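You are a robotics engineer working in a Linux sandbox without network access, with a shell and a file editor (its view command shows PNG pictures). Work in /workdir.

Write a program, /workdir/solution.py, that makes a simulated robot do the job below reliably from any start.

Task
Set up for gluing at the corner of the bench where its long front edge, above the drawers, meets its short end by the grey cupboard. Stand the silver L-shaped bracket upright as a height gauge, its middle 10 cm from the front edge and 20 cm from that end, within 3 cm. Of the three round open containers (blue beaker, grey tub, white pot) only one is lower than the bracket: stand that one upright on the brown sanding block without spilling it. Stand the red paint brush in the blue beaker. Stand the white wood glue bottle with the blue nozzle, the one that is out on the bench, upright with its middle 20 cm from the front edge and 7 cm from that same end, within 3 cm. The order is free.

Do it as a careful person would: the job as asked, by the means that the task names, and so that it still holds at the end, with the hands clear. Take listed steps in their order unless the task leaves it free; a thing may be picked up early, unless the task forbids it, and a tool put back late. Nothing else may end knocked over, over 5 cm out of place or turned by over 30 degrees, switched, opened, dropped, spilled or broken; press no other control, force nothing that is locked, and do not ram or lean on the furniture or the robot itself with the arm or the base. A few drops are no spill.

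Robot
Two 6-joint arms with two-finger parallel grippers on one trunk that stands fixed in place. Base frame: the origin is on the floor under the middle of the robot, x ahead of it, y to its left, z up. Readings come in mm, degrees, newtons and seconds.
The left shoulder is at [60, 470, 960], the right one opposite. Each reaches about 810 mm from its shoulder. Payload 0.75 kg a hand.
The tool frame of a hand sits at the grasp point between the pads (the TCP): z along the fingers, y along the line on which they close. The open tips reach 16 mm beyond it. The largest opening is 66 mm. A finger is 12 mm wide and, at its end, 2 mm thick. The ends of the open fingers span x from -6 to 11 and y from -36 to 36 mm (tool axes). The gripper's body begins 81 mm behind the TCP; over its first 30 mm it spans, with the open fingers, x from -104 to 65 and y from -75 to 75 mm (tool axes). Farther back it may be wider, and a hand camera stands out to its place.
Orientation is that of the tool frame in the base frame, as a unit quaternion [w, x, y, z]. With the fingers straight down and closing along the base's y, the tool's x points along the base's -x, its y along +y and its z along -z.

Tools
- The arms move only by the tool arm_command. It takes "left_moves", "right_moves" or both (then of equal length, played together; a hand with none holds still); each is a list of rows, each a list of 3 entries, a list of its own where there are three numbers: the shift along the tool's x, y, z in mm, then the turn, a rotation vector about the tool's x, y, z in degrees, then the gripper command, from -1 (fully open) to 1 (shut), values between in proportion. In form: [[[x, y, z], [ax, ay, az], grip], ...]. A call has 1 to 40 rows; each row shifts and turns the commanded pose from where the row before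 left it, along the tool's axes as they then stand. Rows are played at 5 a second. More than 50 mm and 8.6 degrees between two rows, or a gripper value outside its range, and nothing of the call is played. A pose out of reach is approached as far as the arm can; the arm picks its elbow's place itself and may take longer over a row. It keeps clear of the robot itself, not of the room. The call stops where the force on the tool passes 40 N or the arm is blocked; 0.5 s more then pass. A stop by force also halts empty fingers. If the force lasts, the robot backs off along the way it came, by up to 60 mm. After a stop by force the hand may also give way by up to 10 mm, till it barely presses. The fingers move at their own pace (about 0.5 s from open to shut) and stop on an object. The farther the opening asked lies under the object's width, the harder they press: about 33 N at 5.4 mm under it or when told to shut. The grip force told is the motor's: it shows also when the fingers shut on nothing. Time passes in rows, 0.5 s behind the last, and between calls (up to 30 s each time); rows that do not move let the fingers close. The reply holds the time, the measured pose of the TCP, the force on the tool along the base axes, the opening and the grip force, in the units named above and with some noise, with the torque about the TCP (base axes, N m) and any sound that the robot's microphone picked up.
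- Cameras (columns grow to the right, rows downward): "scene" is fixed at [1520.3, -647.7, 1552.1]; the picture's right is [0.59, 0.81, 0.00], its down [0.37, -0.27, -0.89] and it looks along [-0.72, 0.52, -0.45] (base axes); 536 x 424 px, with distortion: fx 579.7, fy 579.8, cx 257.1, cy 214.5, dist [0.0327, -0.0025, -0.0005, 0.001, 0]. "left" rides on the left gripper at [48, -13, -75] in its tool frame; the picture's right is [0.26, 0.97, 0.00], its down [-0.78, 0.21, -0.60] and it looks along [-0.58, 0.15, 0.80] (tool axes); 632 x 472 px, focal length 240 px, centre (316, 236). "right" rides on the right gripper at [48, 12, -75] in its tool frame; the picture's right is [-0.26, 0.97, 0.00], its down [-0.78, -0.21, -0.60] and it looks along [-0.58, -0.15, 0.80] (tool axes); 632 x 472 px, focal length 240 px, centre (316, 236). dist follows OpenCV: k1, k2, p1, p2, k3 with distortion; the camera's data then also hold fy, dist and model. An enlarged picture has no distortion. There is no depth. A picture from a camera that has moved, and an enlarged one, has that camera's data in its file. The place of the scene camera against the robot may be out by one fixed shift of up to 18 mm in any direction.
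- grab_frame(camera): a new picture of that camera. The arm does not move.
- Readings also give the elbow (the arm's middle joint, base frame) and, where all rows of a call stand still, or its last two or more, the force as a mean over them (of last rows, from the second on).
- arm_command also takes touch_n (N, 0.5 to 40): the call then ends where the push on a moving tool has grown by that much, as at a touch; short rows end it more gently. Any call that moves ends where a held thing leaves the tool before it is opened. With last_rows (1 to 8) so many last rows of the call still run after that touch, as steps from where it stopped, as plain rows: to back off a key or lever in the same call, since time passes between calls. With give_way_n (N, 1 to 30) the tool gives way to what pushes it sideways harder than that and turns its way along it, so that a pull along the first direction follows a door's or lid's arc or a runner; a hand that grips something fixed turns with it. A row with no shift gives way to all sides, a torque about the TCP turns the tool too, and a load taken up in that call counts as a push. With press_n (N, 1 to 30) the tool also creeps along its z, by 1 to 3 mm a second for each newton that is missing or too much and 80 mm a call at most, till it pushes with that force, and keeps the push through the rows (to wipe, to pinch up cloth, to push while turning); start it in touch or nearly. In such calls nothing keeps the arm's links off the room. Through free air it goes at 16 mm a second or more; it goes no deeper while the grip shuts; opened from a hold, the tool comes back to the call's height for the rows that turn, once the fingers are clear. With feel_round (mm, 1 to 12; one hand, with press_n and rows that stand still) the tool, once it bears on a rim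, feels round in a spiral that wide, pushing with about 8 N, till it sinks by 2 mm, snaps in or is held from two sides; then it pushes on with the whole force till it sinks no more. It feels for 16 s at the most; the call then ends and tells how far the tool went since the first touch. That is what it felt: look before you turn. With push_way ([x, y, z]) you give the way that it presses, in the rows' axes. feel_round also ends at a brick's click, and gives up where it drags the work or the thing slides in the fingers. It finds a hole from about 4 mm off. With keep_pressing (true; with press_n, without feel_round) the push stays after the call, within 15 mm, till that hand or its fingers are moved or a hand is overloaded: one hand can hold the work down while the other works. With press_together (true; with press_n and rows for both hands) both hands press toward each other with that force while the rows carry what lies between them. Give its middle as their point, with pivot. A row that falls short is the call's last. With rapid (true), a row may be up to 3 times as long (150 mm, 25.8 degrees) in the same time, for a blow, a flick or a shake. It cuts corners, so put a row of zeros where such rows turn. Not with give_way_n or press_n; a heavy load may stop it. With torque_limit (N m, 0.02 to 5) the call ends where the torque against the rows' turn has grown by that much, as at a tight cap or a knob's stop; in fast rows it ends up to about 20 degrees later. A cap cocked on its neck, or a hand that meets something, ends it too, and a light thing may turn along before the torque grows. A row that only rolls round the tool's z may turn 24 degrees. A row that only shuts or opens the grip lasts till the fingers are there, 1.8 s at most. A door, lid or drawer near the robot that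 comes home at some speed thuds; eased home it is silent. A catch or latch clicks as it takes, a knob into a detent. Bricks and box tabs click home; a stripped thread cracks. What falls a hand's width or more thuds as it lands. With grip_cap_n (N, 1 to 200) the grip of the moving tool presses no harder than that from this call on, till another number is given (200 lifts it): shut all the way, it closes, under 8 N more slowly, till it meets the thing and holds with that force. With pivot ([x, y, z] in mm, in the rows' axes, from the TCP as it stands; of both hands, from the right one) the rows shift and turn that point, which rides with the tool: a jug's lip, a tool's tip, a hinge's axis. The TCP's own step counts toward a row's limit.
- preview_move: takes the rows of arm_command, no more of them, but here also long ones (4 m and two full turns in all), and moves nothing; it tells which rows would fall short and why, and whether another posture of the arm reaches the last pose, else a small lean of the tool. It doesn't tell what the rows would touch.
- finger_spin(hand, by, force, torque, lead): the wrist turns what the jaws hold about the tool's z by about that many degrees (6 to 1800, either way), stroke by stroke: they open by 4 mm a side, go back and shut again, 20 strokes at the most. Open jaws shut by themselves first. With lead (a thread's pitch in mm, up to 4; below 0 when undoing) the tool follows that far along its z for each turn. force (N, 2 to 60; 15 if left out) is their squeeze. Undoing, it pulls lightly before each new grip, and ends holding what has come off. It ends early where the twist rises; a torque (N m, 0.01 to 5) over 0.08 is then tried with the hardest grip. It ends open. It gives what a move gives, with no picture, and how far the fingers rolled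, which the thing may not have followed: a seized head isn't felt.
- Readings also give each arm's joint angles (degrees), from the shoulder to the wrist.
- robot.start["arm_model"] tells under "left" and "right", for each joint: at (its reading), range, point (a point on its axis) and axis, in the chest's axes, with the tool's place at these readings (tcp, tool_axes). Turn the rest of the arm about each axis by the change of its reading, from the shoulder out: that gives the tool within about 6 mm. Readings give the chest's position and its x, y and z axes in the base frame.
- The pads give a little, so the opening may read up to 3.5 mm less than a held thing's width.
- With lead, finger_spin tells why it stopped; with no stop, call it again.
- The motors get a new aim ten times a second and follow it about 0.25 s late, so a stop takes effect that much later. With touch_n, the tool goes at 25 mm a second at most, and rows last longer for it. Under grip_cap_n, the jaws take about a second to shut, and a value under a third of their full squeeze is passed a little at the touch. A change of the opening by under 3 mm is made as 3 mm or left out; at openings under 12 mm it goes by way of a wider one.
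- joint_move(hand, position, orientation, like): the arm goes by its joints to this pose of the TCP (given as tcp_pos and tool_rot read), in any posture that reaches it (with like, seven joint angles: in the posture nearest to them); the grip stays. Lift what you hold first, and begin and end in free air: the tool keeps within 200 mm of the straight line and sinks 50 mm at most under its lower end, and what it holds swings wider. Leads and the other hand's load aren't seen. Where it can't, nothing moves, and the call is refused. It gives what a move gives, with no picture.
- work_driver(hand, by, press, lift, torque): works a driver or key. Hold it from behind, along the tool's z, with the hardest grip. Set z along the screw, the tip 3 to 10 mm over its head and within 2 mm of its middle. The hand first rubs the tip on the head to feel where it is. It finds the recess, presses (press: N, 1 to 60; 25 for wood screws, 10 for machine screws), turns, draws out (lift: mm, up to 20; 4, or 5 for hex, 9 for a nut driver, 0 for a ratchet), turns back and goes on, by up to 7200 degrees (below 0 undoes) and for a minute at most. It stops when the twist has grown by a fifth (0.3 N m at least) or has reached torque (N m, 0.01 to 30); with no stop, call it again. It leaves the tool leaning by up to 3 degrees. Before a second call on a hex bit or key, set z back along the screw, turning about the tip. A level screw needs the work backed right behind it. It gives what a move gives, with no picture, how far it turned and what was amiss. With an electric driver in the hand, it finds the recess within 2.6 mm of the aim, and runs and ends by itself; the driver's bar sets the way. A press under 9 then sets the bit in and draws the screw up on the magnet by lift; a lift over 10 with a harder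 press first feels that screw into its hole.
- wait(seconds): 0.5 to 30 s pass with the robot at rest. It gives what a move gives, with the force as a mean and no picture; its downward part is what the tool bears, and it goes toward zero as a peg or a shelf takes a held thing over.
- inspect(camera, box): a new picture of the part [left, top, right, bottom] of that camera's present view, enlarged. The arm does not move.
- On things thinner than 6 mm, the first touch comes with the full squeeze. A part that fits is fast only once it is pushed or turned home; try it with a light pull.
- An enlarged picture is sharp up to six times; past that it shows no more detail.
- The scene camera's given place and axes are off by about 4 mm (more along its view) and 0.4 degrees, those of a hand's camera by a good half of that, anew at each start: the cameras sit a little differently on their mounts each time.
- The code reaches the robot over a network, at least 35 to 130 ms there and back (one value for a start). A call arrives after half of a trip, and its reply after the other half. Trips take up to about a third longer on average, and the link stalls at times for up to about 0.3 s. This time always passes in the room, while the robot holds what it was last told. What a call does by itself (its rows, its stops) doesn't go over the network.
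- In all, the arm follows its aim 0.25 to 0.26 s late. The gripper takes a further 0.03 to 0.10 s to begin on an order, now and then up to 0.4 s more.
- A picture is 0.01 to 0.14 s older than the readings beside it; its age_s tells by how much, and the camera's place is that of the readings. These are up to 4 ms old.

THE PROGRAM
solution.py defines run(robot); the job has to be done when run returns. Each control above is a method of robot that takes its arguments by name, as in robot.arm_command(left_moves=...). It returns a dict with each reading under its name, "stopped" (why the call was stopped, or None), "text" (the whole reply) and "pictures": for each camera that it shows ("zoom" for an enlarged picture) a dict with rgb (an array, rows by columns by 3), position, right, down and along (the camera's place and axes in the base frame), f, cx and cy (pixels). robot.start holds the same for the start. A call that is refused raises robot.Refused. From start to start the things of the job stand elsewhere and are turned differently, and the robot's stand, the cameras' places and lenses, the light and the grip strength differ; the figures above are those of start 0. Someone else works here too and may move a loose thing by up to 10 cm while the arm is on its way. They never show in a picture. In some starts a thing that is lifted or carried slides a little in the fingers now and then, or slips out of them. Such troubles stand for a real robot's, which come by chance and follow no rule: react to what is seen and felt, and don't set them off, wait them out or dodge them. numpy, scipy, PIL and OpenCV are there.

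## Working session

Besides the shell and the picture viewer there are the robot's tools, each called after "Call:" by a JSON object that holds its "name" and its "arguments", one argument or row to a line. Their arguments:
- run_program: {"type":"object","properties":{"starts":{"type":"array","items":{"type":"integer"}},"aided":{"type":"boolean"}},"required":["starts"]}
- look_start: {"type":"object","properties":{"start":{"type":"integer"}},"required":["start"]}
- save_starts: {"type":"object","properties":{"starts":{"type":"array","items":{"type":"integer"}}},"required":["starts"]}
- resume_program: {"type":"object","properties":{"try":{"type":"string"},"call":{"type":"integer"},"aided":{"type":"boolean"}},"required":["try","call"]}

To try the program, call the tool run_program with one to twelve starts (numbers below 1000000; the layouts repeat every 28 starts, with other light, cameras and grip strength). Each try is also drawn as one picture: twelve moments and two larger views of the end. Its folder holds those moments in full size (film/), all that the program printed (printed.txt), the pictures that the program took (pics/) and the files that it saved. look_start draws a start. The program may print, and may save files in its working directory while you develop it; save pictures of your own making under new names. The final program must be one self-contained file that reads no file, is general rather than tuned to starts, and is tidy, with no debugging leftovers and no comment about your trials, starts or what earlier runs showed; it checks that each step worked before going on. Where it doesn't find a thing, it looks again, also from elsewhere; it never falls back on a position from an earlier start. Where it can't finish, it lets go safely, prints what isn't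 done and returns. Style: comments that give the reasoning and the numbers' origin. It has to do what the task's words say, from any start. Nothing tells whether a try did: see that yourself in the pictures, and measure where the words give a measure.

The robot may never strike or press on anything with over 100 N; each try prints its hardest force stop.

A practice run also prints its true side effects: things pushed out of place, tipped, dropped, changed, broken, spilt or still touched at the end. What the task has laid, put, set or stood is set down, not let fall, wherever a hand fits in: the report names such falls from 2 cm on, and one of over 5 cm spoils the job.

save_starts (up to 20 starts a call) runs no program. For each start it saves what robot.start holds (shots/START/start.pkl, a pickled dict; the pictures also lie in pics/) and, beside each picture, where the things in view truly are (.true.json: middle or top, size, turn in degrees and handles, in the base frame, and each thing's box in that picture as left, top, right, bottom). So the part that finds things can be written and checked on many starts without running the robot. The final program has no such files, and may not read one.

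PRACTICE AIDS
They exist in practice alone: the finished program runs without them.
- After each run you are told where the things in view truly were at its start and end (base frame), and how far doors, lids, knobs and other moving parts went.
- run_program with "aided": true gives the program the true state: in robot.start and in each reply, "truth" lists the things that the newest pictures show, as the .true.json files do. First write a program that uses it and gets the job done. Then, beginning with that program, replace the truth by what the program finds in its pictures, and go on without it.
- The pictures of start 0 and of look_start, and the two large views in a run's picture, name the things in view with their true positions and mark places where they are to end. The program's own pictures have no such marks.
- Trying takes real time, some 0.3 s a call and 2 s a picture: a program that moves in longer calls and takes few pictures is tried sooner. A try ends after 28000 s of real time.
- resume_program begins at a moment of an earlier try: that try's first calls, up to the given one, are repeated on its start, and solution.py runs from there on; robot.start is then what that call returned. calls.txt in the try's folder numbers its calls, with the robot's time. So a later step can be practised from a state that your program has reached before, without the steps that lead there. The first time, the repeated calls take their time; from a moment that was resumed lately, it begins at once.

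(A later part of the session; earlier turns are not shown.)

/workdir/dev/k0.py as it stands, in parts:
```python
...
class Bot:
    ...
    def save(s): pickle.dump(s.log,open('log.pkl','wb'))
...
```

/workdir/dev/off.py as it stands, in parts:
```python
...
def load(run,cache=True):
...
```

Call:
{"name": "run_program", "arguments": {
  "starts": [0,2,3,4,5,6,7,8,9,10,11,12],
  "aided": true
}}

```text
start 0: the program ran to its end; ended at 102 s after 82 calls; force stops 0; side effects: none; picture: runs/009_start0/film.png
truly, at the start (base frame, mm): angle bracket middle [585.0, 124.0, 880.0], turned 30.0 degrees; workbench top top [1204.0, -352.0, 850.0], turned -135.0 degrees; glue pot middle [436.0, 97.0, 870.0], turned -128.0 degrees; sanding block middle [368.0, -50.0, 865.0], turned -46.0 degrees; paint brush middle [747.0, -239.0, 857.0], turned -160.0 degrees; water beaker middle [617.0, 31.0, 890.0], turned -103.0 degrees; glue bottle middle [694.0, 148.0, 937.0], turned -33.0 degrees; hand vacuum power button middle [280.0, 877.0, 952.0], slid to -0.0 (shut 0.0, open 2.0); frontless drawer box middle [459.0, 672.0, 863.0], turned -135.0 degrees; hand vacuum middle [214.0, 923.0, 876.0], turned -35.0 degrees
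truly, at the end (base frame, mm): angle bracket middle [585.0, 124.0, 880.0], turned 30.0 degrees; workbench top top [1204.0, -352.0, 850.0], turned -135.0 degrees; glue pot middle [436.0, 97.0, 870.0], turned -128.0 degrees; sanding block middle [368.0, -50.0, 865.0], turned -46.0 degrees; paint brush middle [747.0, -239.0, 857.0], turned -160.0 degrees; water beaker middle [617.0, 31.0, 890.0], turned -103.0 degrees; glue bottle middle [694.0, 148.0, 937.0], turned -33.0 degrees; drawer box right wheel middle [451.0, 471.0, 842.0], turned to 0.0 degrees (shut 0.0, open 360.0); frontless drawer box middle [459.0, 672.0, 863.0], turned -135.0 degrees
truly, parts that move: hand vacuum power button slides from 0 (shut) to 2 (open) mm: -0 at the start, -0 to -0 on the way, -0 at the end; drawer box right wheel turns from 0 (shut) to 360 (open) degrees: 0 at the start, 0 to 0 on the way, 0 at the end; left bench drawer slides from 0 (shut) to 380 (open) mm: 0 at the start, 0 to 0 on the way, 0 at the end
left 0.0 [ 1.3 -0.7  0.  -0.2 -0.1 -0. ] 1.5 2.8
right 0.0 [ 0.9 -1.1 -2.8 -0.3 -0.4  0.1] 1.2 7.3
left 0.0 [-0.2  0.9  1.3 -0.1 -0.2 -0.2] 1.1 12.9
left 0.0 [ 0.6 -1.4  0.6 -0.2 -0.1 -0. ] 1.4 18.8
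left 4.0 [-0.2  1.9 -1.5  0.3  0.4 -0.6] 0.3 24.4
left 4.0 [-0.9  2.1  5.3  0.2  0.3  0.2] 0.8 34.1
left 4.0 [-0.8 -1.7  1.7  0.6 -0.1  0.1] 0.7 40.8
left 0.0 [ 2.2 -1.2 -1.9 -0.  -0.2  0.2] 1.5 51.6
right 0.0 [-2.7  1.  -3.5  0.2 -0.9 -0.1] 1.9 58.1
right 0.0 [ 1.3 -1.6  1.9  0.3 -0.2  0.3] 0.6 65.4
right 4.0 [1.2 0.4 1.6 0.3 0.5 0. ] 1.2 72.7
right 4.0 [ 1.4 -0.6 -0.8  0.3  0.1 -0. ] 0.9 82.4
right 4.0 [ 1.9 -0.7 -0.5 -0.5  0.5 -0. ] 0.9 91.3
right 0.0 [-0.4  0.8  1.9 -0.6 -0.3 -0.2] 0.7 101.8

start 2: the program ran to its end; ended at 95 s after 75 calls; force stops 0; side effects: none; picture: runs/009_start2/film.png
truly, at the start (base frame, mm): angle bracket middle [498.0, 180.0, 880.0], turned 145.0 degrees; workbench top top [1168.0, -317.0, 850.0], turned -135.0 degrees; glue pot middle [448.0, 129.0, 870.0], turned -44.0 degrees; sanding block middle [358.0, 67.0, 865.0], turned 121.0 degrees; paint brush middle [690.0, -266.0, 857.0], turned 102.0 degrees; water beaker middle [539.0, 38.0, 890.0], turned 159.0 degrees; glue bottle middle [685.0, 125.0, 937.0], turned 62.0 degrees; glue tub middle [629.0, -35.0, 893.0], turned -135.0 degrees
truly, at the end (base frame, mm): angle bracket middle [498.0, 180.0, 880.0], turned 145.0 degrees; workbench top top [1168.0, -317.0, 850.0], turned -135.0 degrees; glue pot middle [448.0, 129.0, 870.0], turned -44.0 degrees; sanding block middle [358.0, 67.0, 865.0], turned 121.0 degrees; paint brush middle [690.0, -266.0, 857.0], turned 102.0 degrees; water beaker middle [539.0, 38.0, 890.0], turned 159.0 degrees; glue bottle middle [685.0, 125.0, 937.0], turned 62.0 degrees; drawer box right wheel middle [416.0, 506.0, 842.0], turned to 0.0 degrees (shut 0.0, open 360.0); frontless drawer box middle [424.0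, 707.0, 863.0], turned -135.0 degrees
truly, parts that move: drawer box right wheel turns from 0 (shut) to 360 (open) degrees: 0 at the start, 0 to 0 on the way, 0 at the end; mirror panel turns from 0 (shut) to 50 (open) degrees: 0 at the start, 0 to 0 on the way, 0 at the end; left bench drawer slides from 0 (shut) to 380 (open) mm: 0 at the start, 0 to 0 on the way, 0 at the end
left 0.0 [ 1.2  1.1  0.5  0.2 -0.2 -0.1] 0.9 4.3
right 0.0 [ 0.5 -0.6 -1.5 -0.3 -0.1  0.2] 0.9 9.6
left 0.0 [-0.9 -2.5 -0.7 -0.1  0.   0.1] 0.8 14.3
left 0.0 [-1.9  0.9 -0.4  0.3 -0.1  0. ] 0.9 20.7
left 4.0 [ 0.5 -2.1  1.7 -0.4  0.1 -0.5] 0.7 26.3
left 4.0 [ 1.1  0.8 -0.6 -0.3 -0.3  0.2] 1.5 35.0
left 4.0 [ 0.9 -0.9 -2.6  0.   0.9 -0.1] 1.4 43.0
left 0.0 [-2.6  0.1  2.3  0.5  0.6 -0.2] 1.1 53.1
right 0.0 [-3.   2.1 -4.7  0.2 -0.9 -0.1] 1.3 57.1
right 0.0 [ 0.3 -0.9 -0.4  0.  -0.2  0.1] 1.0 61.1
right 4.0 [-1.3  0.6  1.6  0.5 -0.1  0.3] 0.8 67.3
right 4.0 [-0.1 -0.5  1.8  0.1  0.1  0. ] 0.5 76.6
right 4.0 [ 0.2 -0.5 -1.6  0.1  0.5 -0.6] 0.3 84.6
right 0.0 [ 1.  -1.9 -1.3 -0.3 -0.3 -0. ] 0.9 94.8

start 3: the program ran to its end; ended at 99 s after 76 calls; force stops 0; side effects: none; picture: runs/009_start3/film.png
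truly, at the start (base frame, mm): angle bracket middle [496.0, 231.0, 880.0], turned -92.0 degrees; workbench top top [1168.0, -317.0, 850.0], turned -135.0 degrees; glue pot middle [538.0, 148.0, 870.0], turned 40.0 degrees; sanding block middle [341.0, 58.0, 865.0], turned 34.0 degrees; paint brush middle [697.0, -231.0, 857.0], turned -78.0 degrees; water beaker middle [613.0, 76.0, 890.0], turned 43.0 degrees; glue bottle middle [657.0, 183.0, 937.0], turned 122.0 degrees; glue tub middle [629.0, -35.0, 893.0], turned -135.0 degrees; drawer box right wheel middle [416.0, 506.0, 842.0], turned to 0.0 degrees (shut 0.0, open 360.0)
truly, at the end (base frame, mm): angle bracket middle [496.0, 231.0, 880.0], turned -92.0 degrees; workbench top top [1168.0, -317.0, 850.0], turned -135.0 degrees; glue pot middle [538.0, 148.0, 870.0], turned 40.0 degrees; sanding block middle [341.0, 58.0, 865.0], turned 34.0 degrees; paint brush middle [697.0, -231.0, 857.0], turned -78.0 degrees; water beaker middle [613.0, 76.0, 890.0], turned 43.0 degrees; glue bottle middle [657.0, 183.0, 937.0], turned 122.0 degrees; drawer box right wheel middle [416.0, 506.0, 842.0], turned to 0.0 degrees (shut 0.0, open 360.0); frontless drawer box middle [424.0, 707.0, 863.0], turned -135.0 degrees
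truly, parts that move: drawer box right wheel turns from 0 (shut) to 360 (open) degrees: 0 at the start, 0 to 0 on the way, 0 at the end; mirror panel turns from 0 (shut) to 50 (open) degrees: 0 at the start, 0 to 0 on the way, 0 at the end; left bench drawer slides from 0 (shut) to 380 (open) mm: 0 at the start, 0 to 0 on the way, 0 at the end
left 0.0 [ 1.6  1.3  0.1  0.1 -0.3 -0.1] 0.8 4.0
right 0.0 [ 1.7 -1.1  0.3 -0.2 -0.1  0.1] 0.8 10.6
left 0.0 [-1.5 -1.9  1.1 -0.3  0.   0.2] 0.1 15.4
left 0.0 [-1.   0.3 -0.  -0.2  0.2 -0. ] 1.0 20.6
left 4.0 [-0.2  2.5 -1.7 -0.2  0.5 -0.1] 1.0 26.4
left 4.0 [-1.2  2.6  4.3 -0.1  0.1  0. ] 0.9 36.2
left 4.0 [ 0.7  0.2 -2.4 -0.   0.5 -0.2] 1.1 43.1
left 0.0 [ 0.8  1.1  0.7  0.6  0.3 -0.4] 0.4 52.8
right 0.0 [-3.3  1.7 -0.6  0.2 -1.1  0.1] 2.7 59.2
right 0.0 [ 0.6  0.8  3.7  0.4 -0.3  0.2] 0.8 64.2
right 4.0 [ 0.  -0.7  0.8  0.7  0.2  0.4] 1.1 69.1
right 4.0 [ 0.  -0.7 -1.5  0.4 -0.3 -0.6] 1.4 81.1
right 4.0 [-2.3 -2.5  2.5 -0.8  0.3 -0.4] 1.2 89.2
right 0.0 [ 0.6  0.2 -0.3 -0.6  0.3 -0.2] 0.7 99.0

start 4: the program ran to its end; ended at 91 s after 70 calls; force stops 0; side effects: none; picture: runs/009_start4/film.png
truly, at the start (base frame, mm): angle bracket middle [522.0, 243.0, 880.0], turned 121.0 degrees; workbench top top [1168.0, -246.0, 850.0], turned -135.0 degrees; glue pot middle [433.0, 178.0, 870.0], turned 87.0 degrees; sanding block middle [325.0, 116.0, 865.0], turned 43.0 degrees; paint brush middle [624.0, -120.0, 857.0], turned -22.0 degrees; water beaker middle [537.0, 83.0, 890.0], turned 36.0 degrees; glue bottle middle [586.0, 326.0, 937.0], turned 17.0 degrees; drawer box right wheel middle [416.0, 577.0, 842.0], turned to 0.0 degrees (shut 0.0, open 360.0)
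truly, at the end (base frame, mm): angle bracket middle [522.0, 243.0, 880.0], turned 121.0 degrees; workbench top top [1168.0, -246.0, 850.0], turned -135.0 degrees; glue pot middle [433.0, 178.0, 870.0], turned 87.0 degrees; sanding block middle [325.0, 116.0, 865.0], turned 43.0 degrees; paint brush middle [624.0, -120.0, 857.0], turned -22.0 degrees; water beaker middle [537.0, 83.0, 890.0], turned 36.0 degrees; glue bottle middle [586.0, 326.0, 937.0], turned 17.0 degrees; drawer box right wheel middle [416.0, 577.0, 842.0], turned to 0.0 degrees (shut 0.0, open 360.0); frontless drawer box middle [424.0, 778.0, 863.0], turned -135.0 degrees
truly, parts that move: drawer box right wheel turns from 0 (shut) to 360 (open) degrees: 0 at the start, 0 to 0 on the way, 0 at the end; mirror panel turns from 0 (shut) to 50 (open) degrees: 0 at the start, 0 to 0 on the way, 0 at the end; left bench drawer slides from 0 (shut) to 380 (open) mm: 0 at the start, 0 to 0 on the way, 0 at the end
left 0.0 [ 1.6  0.4 -1.3  0.2 -0.5 -0.2] 0.7 3.0
right 0.0 [ 2.1 -0.  -1.5 -0.  -0.  -0.1] 0.3 5.1
left 0.0 [-1.2 -1.4  1.2 -0.2  0.1  0.1] 0.6 9.9
left 0.0 [-0.8  1.1  0.4  0.3 -0.2  0. ] 1.4 15.4
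left 4.0 [ 2.5 -0.4 -1.5 -0.2  0.4 -0. ] 1.2 20.6
left 4.0 [-0.  -1.   0.2 -0.2  0.1 -0.2] 1.0 29.7
left 4.0 [ 1.  -0.4  0.5  0.4  0.5  0.6] 1.2 35.7
left 0.0 [ 2.2 -0.6 -1.9  0.7 -0.5 -0.5] 1.1 45.3
right 0.0 [ 0.5  1.3 -3.6  0.2 -0.4 -0. ] 1.0 50.2
right 0.0 [ 1.5  2.3  4.   0.1 -0.1 -0.3] 0.6 55.3
right 4.0 [ 1.2 -0.6 -2.5  0.   0.7  0.5] 1.2 62.5
right 4.0 [-1.6 -1.6  5.   0.1  0.2  0.1] 0.3 73.0
right 4.0 [ 1.   0.   0.  -0.3  0.4 -0.1] 1.0 80.5
right 0.0 [ 0.3  0.7 -2.2 -0.5 -0.4 -0. ] 1.5 91.2

start 5: the program ran to its end; ended at 103 s after 86 calls; force stops 0; side effects: none; picture: runs/009_start5/film.png
truly, at the start (base frame, mm): angle bracket middle [495.0, 211.0, 880.0], turned -66.0 degrees; workbench top top [1168.0, -317.0, 850.0], turned -135.0 degrees; glue pot middle [424.0, 170.0, 870.0], turned 41.0 degrees; sanding block middle [353.0, 53.0, 865.0], turned -81.0 degrees; paint brush middle [692.0, -220.0, 857.0], turned -120.0 degrees; water beaker middle [547.0, 57.0, 890.0], turned -94.0 degrees; glue bottle middle [670.0, 132.0, 937.0], turned 141.0 degrees; glue tub middle [629.0, -35.0, 893.0], turned -135.0 degrees; drawer box right wheel middle [416.0, 506.0, 842.0], turned to 0.0 degrees (shut 0.0, open 360.0)
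truly, at the end (base frame, mm): angle bracket middle [495.0, 211.0, 880.0], turned -66.0 degrees; workbench top top [1168.0, -317.0, 850.0], turned -135.0 degrees; glue pot middle [424.0, 170.0, 870.0], turned 41.0 degrees; sanding block middle [353.0, 53.0, 865.0], turned -81.0 degrees; paint brush middle [692.0, -220.0, 857.0], turned -120.0 degrees; water beaker middle [547.0, 57.0, 890.0], turned -94.0 degrees; glue bottle middle [670.0, 132.0, 937.0], turned 141.0 degrees; drawer box right wheel middle [416.0, 506.0, 842.0], turned to 0.0 degrees (shut 0.0, open 360.0); frontless drawer box middle [424.0, 707.0, 863.0], turned -135.0 degrees
truly, parts that move: drawer box right wheel turns from 0 (shut) to 360 (open) degrees: 0 at the start, 0 to 0 on the way, 0 at the end; mirror panel turns from 0 (shut) to 50 (open) degrees: 0 at the start, 0 to 0 on the way, 0 at the end; left bench drawer slides from 0 (shut) to 380 (open) mm: 0 at the start, 0 to 0 on the way, 0 at the end
left 0.0 [-1.   0.8 -0.5  0.1 -0.3 -0.1] 1.4 3.0
right 0.0 [ 0.9 -1.5 -3.2 -0.3 -0.3  0.2] 1.0 8.9
left 0.0 [ 2.9 -0.4 -1.2 -0.2  0.3  0.1] 1.2 15.1
left 0.0 [ 2.4 -0.3  4.3 -0.6 -0.1  0.2] 0.5 21.6
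left 4.0 [-0.   0.8 -1.6 -0.1  0.8 -0.3] 1.2 27.1
left 4.0 [-0.2  1.9  4.9  0.1  0.7 -0.1] 1.0 36.7
left 4.0 [ 2.2 -1.5 -2.9 -0.2  0.7 -0.2] 1.3 44.8
left 0.0 [-1.3  0.9  2.   0.7  0.8 -0.2] 1.4 54.9
right 0.0 [-1.   1.6 -3.6 -0.3 -0.9 -0.1] 3.3 61.1
right 0.0 [ 2.9  0.8  7.3  0.8 -0.6 -0.1] 4.9 68.1
right 4.0 [-4.7  0.2  7.   0.9 -0.4  0.9] 1.2 73.4
right 4.0 [-1.  -2.4  0.3  0.3 -0.3 -0.1] 0.9 82.8
right 4.0 [ 0.9  2.  -0.  -0.2  0.5 -0.2] 3.9 93.0
right 0.0 [ 2.7  0.6  2.4 -0.5  0.2 -0.2] 0.9 103.3

start 6: the program ran to its end; ended at 99 s after 76 calls; force stops 0; side effects: none; picture: runs/009_start6/film.png
truly, at the start (base frame, mm): angle bracket middle [539.0, 290.0, 880.0], turned -177.0 degrees; workbench top top [1204.0, -281.0, 850.0], turned -135.0 degrees; glue pot middle [493.0, 139.0, 870.0], turned 146.0 degrees; sanding block middle [383.0, 79.0, 865.0], turned -33.0 degrees; paint brush middle [651.0, -161.0, 857.0], turned -136.0 degrees; water beaker middle [574.0, 92.0, 890.0], turned -53.0 degrees; glue bottle middle [650.0, 277.0, 937.0], turned -112.0 degrees
truly, at the end (base frame, mm): angle bracket middle [539.0, 290.0, 880.0], turned -177.0 degrees; workbench top top [1204.0, -281.0, 850.0], turned -135.0 degrees; glue pot middle [493.0, 139.0, 870.0], turned 146.0 degrees; sanding block middle [383.0, 79.0, 865.0], turned -33.0 degrees; paint brush middle [651.0, -161.0, 857.0], turned -136.0 degrees; water beaker middle [574.0, 92.0, 890.0], turned -53.0 degrees; glue bottle middle [650.0, 277.0, 937.0], turned -112.0 degrees; drawer box right wheel middle [451.0, 542.0, 842.0], turned to 0.0 degrees (shut 0.0, open 360.0); frontless drawer box middle [459.0, 743.0, 863.0], turned -135.0 degrees
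truly, parts that move: drawer box right wheel turns from 0 (shut) to 360 (open) degrees: 0 at the start, 0 to 0 on the way, 0 at the end; mirror panel turns from 0 (shut) to 50 (open) degrees: 0 at the start, 0 to 0 on the way, 0 at the end
left 0.0 [ 2.  -1.1 -2.5  0.4 -0.3 -0. ] 1.2 3.8
right 0.0 [ 1.3 -1.9 -1.9 -0.1 -0.3  0. ] 1.0 8.6
left 0.0 [ 1.2  3.4  1.4 -0.3 -0.1 -0.2] 1.1 14.3
left 0.0 [ 3.   0.1  3.3 -0.3 -0.2  0.1] 1.3 21.2
left 4.0 [ 0.7 -0.1 -2.9  0.2  0.9 -0.2] 0.8 27.8
left 4.0 [-0.1  1.5  5.5  0.3  0.3 -0.1] 0.8 38.4
left 4.0 [ 1.5  1.  -1.1  0.   0.8  0.2] 1.1 45.2
left 0.0 [ 2.2  0.6 -0.4  0.7  0.1  0. ] 0.8 54.7
right 0.0 [-1.   3.2 -5.6  0.  -0.5  0. ] 1.2 58.7
right 0.0 [ 0.5  1.3  0.2  0.2 -0.2  0. ] 1.4 62.9
right 4.0 [-4.1 -1.9  3.9  0.9 -0.2  0.7] 2.3 70.9
right 4.0 [-0.  -3.9  5.6  0.   0.2 -0. ] 0.3 80.5
right 4.0 [ 1.6  0.  -2.8 -0.4  0.8  0.2] 1.1 88.8
right 0.0 [ 0.7  0.   0.9 -0.6 -0.1 -0.3] 1.1 98.6

start 7: the program ran to its end; ended at 102 s after 82 calls; force stops 0; side effects: none; picture: runs/009_start7/film.png
truly, at the start (base frame, mm): angle bracket middle [538.0, 144.0, 880.0], turned 117.0 degrees; workbench top top [1168.0, -317.0, 850.0], turned -135.0 degrees; glue pot middle [432.0, 115.0, 870.0], turned 176.0 degrees; sanding block middle [322.0, 30.0, 865.0], turned -119.0 degrees; paint brush middle [587.0, -136.0, 857.0], turned 135.0 degrees; water beaker middle [646.0, 93.0, 890.0], turned 38.0 degrees; glue bottle middle [599.0, 226.0, 937.0], turned -75.0 degrees; hand vacuum power button middle [244.0, 912.0, 952.0], slid to -0.0 (shut 0.0, open 2.0); frontless drawer box middle [424.0, 707.0, 863.0], turned -135.0 degrees; hand vacuum middle [179.0, 958.0, 876.0], turned -35.0 degrees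; drawer box right wheel middle [416.0, 506.0, 842.0], turned to 0.0 degrees (shut 0.0, open 360.0); glue tub middle [629.0, -35.0, 893.0], turned -135.0 degrees
truly, at the end (base frame, mm): angle bracket middle [538.0, 144.0, 880.0], turned 117.0 degrees; workbench top top [1168.0, -317.0, 850.0], turned -135.0 degrees; glue pot middle [432.0, 115.0, 870.0], turned 176.0 degrees; sanding block middle [322.0, 30.0, 865.0], turned -119.0 degrees; paint brush middle [587.0, -136.0, 857.0], turned 135.0 degrees; water beaker middle [646.0, 93.0, 890.0], turned 38.0 degrees; glue bottle middle [599.0, 226.0, 937.0], turned -75.0 degrees; drawer box right wheel middle [416.0, 506.0, 842.0], turned to 0.0 degrees (shut 0.0, open 360.0); frontless drawer box middle [424.0, 707.0, 863.0], turned -135.0 degrees
truly, parts that move: hand vacuum power button slides from 0 (shut) to 2 (open) mm: -0 at the start, -0 to -0 on the way, -0 at the end; drawer box right wheel turns from 0 (shut) to 360 (open) degrees: 0 at the start, 0 to 0 on the way, 0 at the end; mirror panel turns from 0 (shut) to 50 (open) degrees: 0 at the start, 0 to 0 on the way, 0 at the end; left bench drawer slides from 0 (shut) to 380 (open) mm: 0 at the start, 0 to 0 on the way, 0 at the end
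left 0.0 [ 0.9  0.4 -1.8 -0.2 -0.8  0.3] 1.5 3.4
right 0.0 [ 1.6 -2.1 -2.  -0.3 -0.5  0.3] 1.1 8.9
left 0.0 [-2.1 -1.9  4.8 -0.2  0.5  0.1] 0.8 13.7
left 0.0 [-1.5  1.4 -1.4  0.   0.1  0. ] 1.2 22.0
left 4.0 [-2.1 -2.2  0.2 -0.2  0.2 -0.5] 0.7 27.9
left 4.0 [-1.3  0.1  1.1 -0.   0.   0.1] 0.8 37.6
left 4.0 [-0.4 -2.5  2.   0.6  0.1  0.1] 0.5 46.0
left 0.0 [ 0.9 -1.2 -1.6  0.2 -0.5  0.2] 0.5 55.5
right 0.0 [-0.8  1.   5.6  0.1  0.2  0.5] 1.2 61.0
right 0.0 [ 0.1 -0.4 -0.4  0.1 -0.2  0.4] 0.5 65.2
right 4.0 [-1.3 -2.1  0.5  0.5  0.4  0.3] 4.1 73.1
right 4.0 [-1.4  0.2  0.   0.3 -0.1 -0.2] 1.4 81.6
right 4.0 [ 1.3 -0.6 -1.4  0.   0.5 -0.1] 1.4 91.3
right 0.0 [ 1.  -0.9  2.4 -0.5  0.2  0.4] 1.0 101.8

start 8: the program ran to its end; ended at 102 s after 75 calls; force stops 0; side effects: none; picture: runs/009_start8/film.png
truly, at the start (base frame, mm): angle bracket middle [516.0, 246.0, 880.0], turned -66.0 degrees; workbench top top [1168.0, -317.0, 850.0], turned -135.0 degrees; glue pot middle [419.0, 140.0, 870.0], turned 137.0 degrees; sanding block middle [348.0, 57.0, 865.0], turned 99.0 degrees; paint brush middle [657.0, -262.0, 857.0], turned -137.0 degrees; water beaker middle [511.0, 46.0, 890.0], turned 164.0 degrees; glue bottle middle [705.0, 118.0, 937.0], turned 42.0 degrees; glue tub middle [629.0, -35.0, 893.0], turned -135.0 degrees; drawer box right wheel middle [416.0, 506.0, 842.0], turned to 0.0 degrees (shut 0.0, open 360.0)
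truly, at the end (base frame, mm): angle bracket middle [516.0, 246.0, 880.0], turned -66.0 degrees; workbench top top [1168.0, -317.0, 850.0], turned -135.0 degrees; glue pot middle [419.0, 140.0, 870.0], turned 137.0 degrees; sanding block middle [348.0, 57.0, 865.0], turned 99.0 degrees; paint brush middle [657.0, -262.0, 857.0], turned -137.0 degrees; water beaker middle [511.0, 46.0, 890.0], turned 164.0 degrees; glue bottle middle [705.0, 118.0, 937.0], turned 42.0 degrees; drawer box right wheel middle [416.0, 506.0, 842.0], turned to 0.0 degrees (shut 0.0, open 360.0); frontless drawer box middle [424.0, 707.0, 863.0], turned -135.0 degrees
truly, parts that move: drawer box right wheel turns from 0 (shut) to 360 (open) degrees: 0 at the start, 0 to 0 on the way, 0 at the end; mirror panel turns from 0 (shut) to 50 (open) degrees: 0 at the start, 0 to 0 on the way, 0 at the end; left bench drawer slides from 0 (shut) to 380 (open) mm: 0 at the start, 0 to 0 on the way, 0 at the end
left 0.0 [ 1.2 -0.3 -1.6  0.2 -0.1 -0.1] 1.4 4.1
right 0.0 [ 2.3 -1.6  0.1 -0.7 -0.4  0.2] 1.0 9.3
left 0.0 [-0.4  1.6  2.  -0.3 -0.2 -0.4] 1.2 15.2
left 0.0 [-0.7 -2.2 -1.5  0.5 -0.3  0.2] 1.4 22.4
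left 4.0 [ 1.1  2.7 -1.6 -0.3  0.9  0.3] 0.5 28.5
left 4.0 [-0.9  2.9  5.   0.   0.4 -0.2] 0.5 38.6
left 4.0 [-0.1  0.3 -1.1  0.   0.7  0.6] 1.2 44.9
left 0.0 [ 1.7  0.1 -2.4  0.4 -0.4 -0.2] 1.5 54.6
right 0.0 [-0.2  5.8 -1.9 -0.3 -0.4 -0.2] 1.3 60.5
right 0.0 [ 1.2 -0.1  4.   0.5  0.  -0. ] 0.7 66.7
right 4.0 [ 1.  -0.   0.2  0.2  0.3 -0.1] 1.0 71.8
right 4.0 [ 1.1 -0.5  2.6 -0.2  0.2 -0.3] 1.4 81.7
right 4.0 [ 3.1 -0.9 -4.6 -0.4  1.   0.5] 0.8 91.0
right 0.0 [ 2.3  1.  -0.1 -0.8 -0.1  0. ] 0.5 102.0

start 9: the program ran to its end; ended at 94 s after 73 calls; force stops 0; side effects: none; picture: runs/009_start9/film.png
truly, at the start (base frame, mm): angle bracket middle [557.0, 226.0, 880.0], turned 47.0 degrees; workbench top top [1239.0, -317.0, 850.0], turned -135.0 degrees; glue pot middle [472.0, 134.0, 870.0], turned 117.0 degrees; sanding block middle [428.0, -37.0, 865.0], turned 134.0 degrees; paint brush middle [680.0, -218.0, 857.0], turned -122.0 degrees; water beaker middle [664.0, 64.0, 890.0], turned -152.0 degrees; glue bottle middle [660.0, 197.0, 937.0], turned -19.0 degrees; hand vacuum power button middle [315.0, 912.0, 952.0], slid to -0.0 (shut 0.0, open 2.0); hand vacuum middle [249.0, 958.0, 876.0], turned -35.0 degrees; frontless drawer box middle [495.0, 707.0, 863.0], turned -135.0 degrees; drawer box right wheel middle [486.0, 506.0, 842.0], turned to 0.0 degrees (shut 0.0, open 360.0)
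truly, at the end (base frame, mm): angle bracket middle [557.0, 226.0, 880.0], turned 47.0 degrees; workbench top top [1239.0, -317.0, 850.0], turned -135.0 degrees; glue pot middle [472.0, 134.0, 870.0], turned 117.0 degrees; sanding block middle [428.0, -37.0, 865.0], turned 134.0 degrees; paint brush middle [680.0, -218.0, 857.0], turned -122.0 degrees; water beaker middle [664.0, 64.0, 890.0], turned -152.0 degrees; glue bottle middle [660.0, 197.0, 937.0], turned -19.0 degrees; drawer box right wheel middle [486.0, 506.0, 842.0], turned to 0.0 degrees (shut 0.0, open 360.0); frontless drawer box middle [495.0, 707.0, 863.0], turned -135.0 degrees
truly, parts that move: hand vacuum power button slides from 0 (shut) to 2 (open) mm: -0 at the start, -0 to -0 on the way, -0 at the end; drawer box right wheel turns from 0 (shut) to 360 (open) degrees: 0 at the start, 0 to 0 on the way, 0 at the end
left 0.0 [ 1.9 -1.3 -0.5 -0.2 -0.5  0.3] 0.9 3.8
right 0.0 [ 1.1 -0.4 -0.6 -0.5 -0.3  0.2] 1.3 7.8
left 0.0 [-0.7  1.4  4.8 -0.2  0.3 -0. ] 1.4 13.3
left 0.0 [ 0.8 -0.3  0.7  0.  -0.1  0.1] 1.1 18.3
left 4.0 [ 1.7  0.9 -3.7  0.2  0.5  0. ] 1.5 23.9
left 4.0 [-0.3  0.2  9.1  0.3  0.7  0.4] 0.8 35.1
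left 4.0 [-2.   1.1  1.9  0.4  0.3  0.6] 1.3 42.7
left 0.0 [ 2.7 -1.5 -2.8  0.  -0.8 -0.1] 0.9 52.2
right 0.0 [ 0.4 -0.2 -1.4  0.4 -0.3  0.1] 1.5 55.3
right 0.0 [ 1.2 -0.1 -0.3 -0.2 -0.  -0.1] 1.2 59.4
right 4.0 [ 0.4 -0.7  0.8  0.5  0.3 -0.2] 1.1 64.0
right 4.0 [ 1.  -1.7 -0.7  0.2 -0.2 -0.1] 2.5 75.8
right 4.0 [-1.4 -3.   3.2 -0.8  0.4 -0.4] 0.9 83.8
right 0.0 [ 1.2 -1.2  1.1 -0.5 -0.3  0. ] 0.9 94.3

start 10: the program ran to its end; ended at 97 s after 77 calls; force stops 0; side effects: none; picture: runs/009_start10/film.png
truly, at the start (base frame, mm): angle bracket middle [580.0, 198.0, 880.0], turned 53.0 degrees; workbench top top [1203.0, -281.0, 850.0], turned -135.0 degrees; glue pot middle [477.0, 163.0, 870.0], turned 108.0 degrees; sanding block middle [376.0, 25.0, 865.0], turned -37.0 degrees; paint brush middle [611.0, -153.0, 857.0], turned 36.0 degrees; water beaker middle [592.0, 84.0, 890.0], turned 80.0 degrees; glue bottle middle [606.0, 327.0, 937.0], turned -69.0 degrees; glue tub middle [665.0, 0.0, 893.0], turned -135.0 degrees
truly, at the end (base frame, mm): angle bracket middle [580.0, 198.0, 880.0], turned 53.0 degrees; workbench top top [1203.0, -281.0, 850.0], turned -135.0 degrees; glue pot middle [477.0, 163.0, 870.0], turned 108.0 degrees; sanding block middle [376.0, 25.0, 865.0], turned -37.0 degrees; paint brush middle [611.0, -153.0, 857.0], turned 36.0 degrees; water beaker middle [592.0, 84.0, 890.0], turned 80.0 degrees; glue bottle middle [606.0, 327.0, 937.0], turned -69.0 degrees; drawer box right wheel middle [451.0, 542.0, 842.0], turned to 0.0 degrees (shut 0.0, open 360.0); frontless drawer box middle [460.0, 742.0, 863.0], turned -135.0 degrees
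truly, parts that move: drawer box right wheel turns from 0 (shut) to 360 (open) degrees: 0 at the start, 0 to 0 on the way, 0 at the end; mirror panel turns from 0 (shut) to 50 (open) degrees: 0 at the start, 0 to 0 on the way, 0 at the end
left 0.0 [ 0.3  1.  -2.4  0.2 -0.3 -0.2] 1.0 4.5
right 0.0 [ 0.9 -0.7 -0.9 -0.5 -0.4  0.1] 1.5 8.6
left 0.0 [ 0.3 -0.9  1.9  0.3  0.1 -0.1] 1.1 14.1
left 0.0 [-0.4 -0.3 -1.7  0.2 -0.3  0.1] 1.4 19.9
left 4.0 [-1.4  0.2  2.7 -0.4  0.4 -0.4] 0.3 24.6
left 4.0 [-0.6  1.  -1.6 -0.6 -0.   0.4] 1.4 34.3
left 4.0 [1.3 0.8 0.5 0.1 0.8 0.1] 0.8 40.8
left 0.0 [ 2.3 -0.7  1.   0.6 -0.  -0. ] 0.2 50.2
right 0.0 [ 1.4  2.3 -2.   0.2 -0.3 -0.1] 1.3 54.9
right 0.0 [ 1.8  0.1  7.3  1.  -0.2 -0.2] 0.9 59.6
right 4.0 [ 3.1  0.8 -2.9  0.2  0.9  0. ] 1.2 66.6
right 4.0 [-0.6 -1.1  0.3  0.5 -0.1 -0.2] 1.2 75.2
right 4.0 [ 1.   0.5 -2.7 -0.1  0.6  0.5] 1.3 84.8
right 0.0 [-2.2 -1.4  3.7 -0.1  0.5 -0.1] 1.2 96.8

start 11: the program ran to its end; ended at 94 s after 74 calls; force stops 0; side effects: none; picture: runs/009_start11/film.png
truly, at the start (base frame, mm): angle bracket middle [517.0, 180.0, 880.0], turned -61.0 degrees; workbench top top [1203.0, -352.0, 850.0], turned -135.0 degrees; glue pot middle [555.0, -5.0, 870.0], turned -16.0 degrees; sanding block middle [362.0, 17.0, 865.0], turned 101.0 degrees; paint brush middle [677.0, -296.0, 857.0], turned -144.0 degrees; water beaker middle [660.0, 93.0, 890.0], turned 179.0 degrees; glue bottle middle [643.0, 243.0, 937.0], turned 29.0 degrees; hand vacuum power button middle [280.0, 877.0, 952.0], slid to -0.0 (shut 0.0, open 2.0); hand vacuum middle [214.0, 923.0, 876.0], turned -35.0 degrees; frontless drawer box middle [460.0, 672.0, 863.0], turned -135.0 degrees; drawer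 box right wheel middle [451.0, 471.0, 842.0], turned to 0.0 degrees (shut 0.0, open 360.0)
truly, at the end (base frame, mm): angle bracket middle [517.0, 180.0, 880.0], turned -61.0 degrees; workbench top top [1203.0, -352.0, 850.0], turned -135.0 degrees; glue pot middle [555.0, -5.0, 870.0], turned -16.0 degrees; sanding block middle [362.0, 17.0, 865.0], turned 101.0 degrees; paint brush middle [677.0, -296.0, 857.0], turned -144.0 degrees; water beaker middle [660.0, 93.0, 890.0], turned 179.0 degrees; glue bottle middle [643.0, 243.0, 937.0], turned 29.0 degrees; drawer box right wheel middle [451.0, 471.0, 842.0], turned to 0.0 degrees (shut 0.0, open 360.0); frontless drawer box middle [460.0, 672.0, 863.0], turned -135.0 degrees
truly, parts that move: hand vacuum power button slides from 0 (shut) to 2 (open) mm: -0 at the start, -0 to -0 on the way, -0 at the end; drawer box right wheel turns from 0 (shut) to 360 (open) degrees: 0 at the start, 0 to 0 on the way, 0 at the end; left bench drawer slides from 0 (shut) to 380 (open) mm: 0 at the start, 0 to 0 on the way, 0 at the end
left 0.0 [ 0.6 -1.6 -0.3 -0.5 -0.2  0.1] 0.7 3.7
right 0.0 [ 1.2 -2.1 -1.1 -0.1 -0.2 -0. ] 1.0 8.5
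left 0.0 [-0.   1.8  2.3 -0.2  0.5 -0.2] 0.5 13.2
left 0.0 [ 0.1 -0.3  0.6  0.2 -0.1  0.3] 0.7 18.2
left 4.0 [ 1.9  1.2 -0.3 -0.2  0.4 -0.2] 0.2 24.5
left 4.0 [ 0.1  3.5  4.5  0.   0.3 -0. ] 0.6 34.1
left 4.0 [ 0.9 -0.5  1.1  0.5  0.3  0.4] 1.5 39.8
left 0.0 [ 2.5 -2.2 -1.   0.1 -0.4 -0.5] 0.8 49.0
right 0.0 [ 0.5  1.6 -0.4  0.  -0.1  0.3] 1.1 54.4
right 0.0 [ 2.  -1.3  3.2  0.6 -0.3 -0. ] 1.3 59.1
right 4.0 [ 1.1 -0.9 -0.2  0.3  0.1 -0.1] 1.4 63.6
right 4.0 [ 1.1 -0.7  2.4  0.   0.5 -0.1] 0.6 73.0
right 4.0 [ 1.   1.4 -1.8  0.1  0.9 -0.7] 1.1 82.4
right 0.0 [-0.9  0.6  2.  -0.3  0.9 -0.1] 0.8 93.4

start 12: the program ran to its end; ended at 97 s after 70 calls; force stops 0; side effects: none; picture: runs/009_start12/film.png
truly, at the start (base frame, mm): angle bracket middle [488.0, 208.0, 880.0], turned -168.0 degrees; workbench top top [1168.0, -317.0, 850.0], turned -135.0 degrees; glue pot middle [458.0, 92.0, 870.0], turned -162.0 degrees; sanding block middle [349.0, 50.0, 865.0], turned -26.0 degrees; paint brush middle [641.0, -209.0, 857.0], turned -162.0 degrees; water beaker middle [564.0, 60.0, 890.0], turned 56.0 degrees; glue bottle middle [637.0, 182.0, 937.0], turned 27.0 degrees; glue tub middle [629.0, -35.0, 893.0], turned -135.0 degrees
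truly, at the end (base frame, mm): angle bracket middle [488.0, 208.0, 880.0], turned -168.0 degrees; workbench top top [1168.0, -317.0, 850.0], turned -135.0 degrees; glue pot middle [458.0, 92.0, 870.0], turned -162.0 degrees; sanding block middle [349.0, 50.0, 865.0], turned -26.0 degrees; paint brush middle [641.0, -209.0, 857.0], turned -162.0 degrees; water beaker middle [564.0, 60.0, 890.0], turned 56.0 degrees; glue bottle middle [637.0, 182.0, 937.0], turned 27.0 degrees; drawer box right wheel middle [416.0, 506.0, 842.0], turned to 0.0 degrees (shut 0.0, open 360.0); frontless drawer box middle [424.0, 707.0, 863.0], turned -135.0 degrees
truly, parts that move: drawer box right wheel turns from 0 (shut) to 360 (open) degrees: 0 at the start, 0 to 0 on the way, 0 at the end; mirror panel turns from 0 (shut) to 50 (open) degrees: 0 at the start, 0 to 0 on the way, 0 at the end; left bench drawer slides from 0 (shut) to 380 (open) mm: 0 at the start, 0 to 0 on the way, 0 at the end
left 0.0 [ 1.6  0.9 -1.1  0.1 -0.3 -0.1] 0.8 4.5
right 0.0 [ 2.5 -2.9 -3.1 -0.1 -0.3  0.4] 1.2 9.4
left 0.0 [-1.2 -0.   0.9  0.  -0.2 -0.1] 1.1 14.3
left 0.0 [ 0.4 -0.4 -1.1  0.2 -0.2  0.1] 1.3 19.7
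left 4.0 [-0.5  0.4  0.  -0.6  0.6 -0.4] 0.6 24.1
left 4.0 [-1.1  1.5 -0.1 -0.5 -0.1  0.3] 1.1 34.1
left 4.0 [ 0.5  0.5 -0.8  0.   0.3  0.1] 1.1 40.3
left 0.0 [ 0.7 -0.   0.2  0.4  0.1 -0.1] 0.7 49.1
right 0.0 [-1.5  2.2 -4.6  0.1 -0.9 -0.2] 3.1 55.7
right 0.0 [ 1.   0.2  4.5  0.6 -0.3  0.2] 2.2 63.8
right 4.0 [0.7 0.3 0.3 0.4 0.2 0.2] 0.8 68.8
right 4.0 [ 1.   0.2  0.9  0.2  0.2 -0.2] 1.4 77.5
right 4.0 [ 1.6 -0.2 -2.9 -0.2  0.5 -0. ] 0.5 86.0
right 0.0 [ 1.2 -1.1 -0.7 -0.8 -0.2 -0.4] 0.5 96.8
```

```bash
cd /workdir
(python3 dev/off.py runs/009_start{0,2,3,4,5,6} > /tmp/a.txt & python3 dev/off.py runs/009_start{7,8,9,10,11,12} > /tmp/b.txt; wait); cat /tmp/a.txt /tmp/b.txt | grep -v '^\[' | cut -c1-120
cat > dev/v1.py <<'EOF'
exec(open('/workdir/dev/off.py').read().split("if __name__")[0])
from PIL import Image
eyes,views,truth=load(sys.argv[1])
ims=[v.pictures[0][1][...,:3] for v in views]
im=np.vstack([np.hstack(ims[i:i+3]+[ims[0]*0]*(3-len(ims[i:i+3]))) for i in range(0,10,3)])
Image.fromarray(im).save('dev/a.png')
EOF
python3 dev/v1.py runs/009_start2
```

```text
runs/009_start0 cpu 4.6 [320, 154, 396, 599, 530, 340, 167, 631, 224, 637]
own [0.27 0.21 0.35 0.05 0.03 0.02]
runs/009_start2 cpu 4.3 [297, 208, 275, 613, 514, 270, 278, 595, 259, 699]
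own [0.23 0.12 0.25 0.12 0.06 0.03]
runs/009_start3 cpu 4.3 [337, 205, 343, 643, 469, 329, 164, 707, 230, 649]
own [0.38 0.2  0.34 0.06 0.06 0.03]
runs/009_start4 cpu 4.2 [404, 132, 234, 395, 395, 270, 82, 494, 220, 384]
own [0.36 0.2  0.56 0.06 0.05 0.02]
runs/009_start5 cpu 4.5 [266, 172, 269, 536, 477, 281, 177, 552, 309, 511]
own [0.21 0.16 0.41 0.03 0.04 0.03]
runs/009_start6 cpu 4.3 [345, 147, 238, 376, 443, 177, 93, 440, 190, 421]
own [0.09 0.13 0.23 0.09 0.04 0.02]
runs/009_start7 cpu 4.5 [320, 208, 305, 419, 549, 289, 147, 633, 309, 505]
own [0.09 0.09 0.13 0.06 0.03 0.01]
runs/009_start8 cpu 4.3 [384, 184, 343, 535, 345, 292, 163, 539, 200, 625]
own [0.14 0.14 0.11 0.08 0.05 0.02]
runs/009_start9 cpu 4.2 [456, 177, 242, 508, 519, 216, 135, 578, 155, 538]
own [0.29 0.16 0.16 0.05 0.04 0.05]
runs/009_start10 cpu 4.2 [490, 177, 259, 483, 354, 185, 64, 497, 184, 409]
own [0.11 0.17 0.2  0.06 0.05 0.02]
runs/009_start11 cpu 4.5 [467, 224, 290, 629, 588, 267, 175, 694, 235, 621]
own [0.2  0.2  0.32 0.09 0.06 0.05]
runs/009_start12 cpu 4.4 [280, 142, 250, 463, 436, 262, 152, 513, 245, 467]
own [0.14 0.24 0.33 0.15 0.02 0.05]
```

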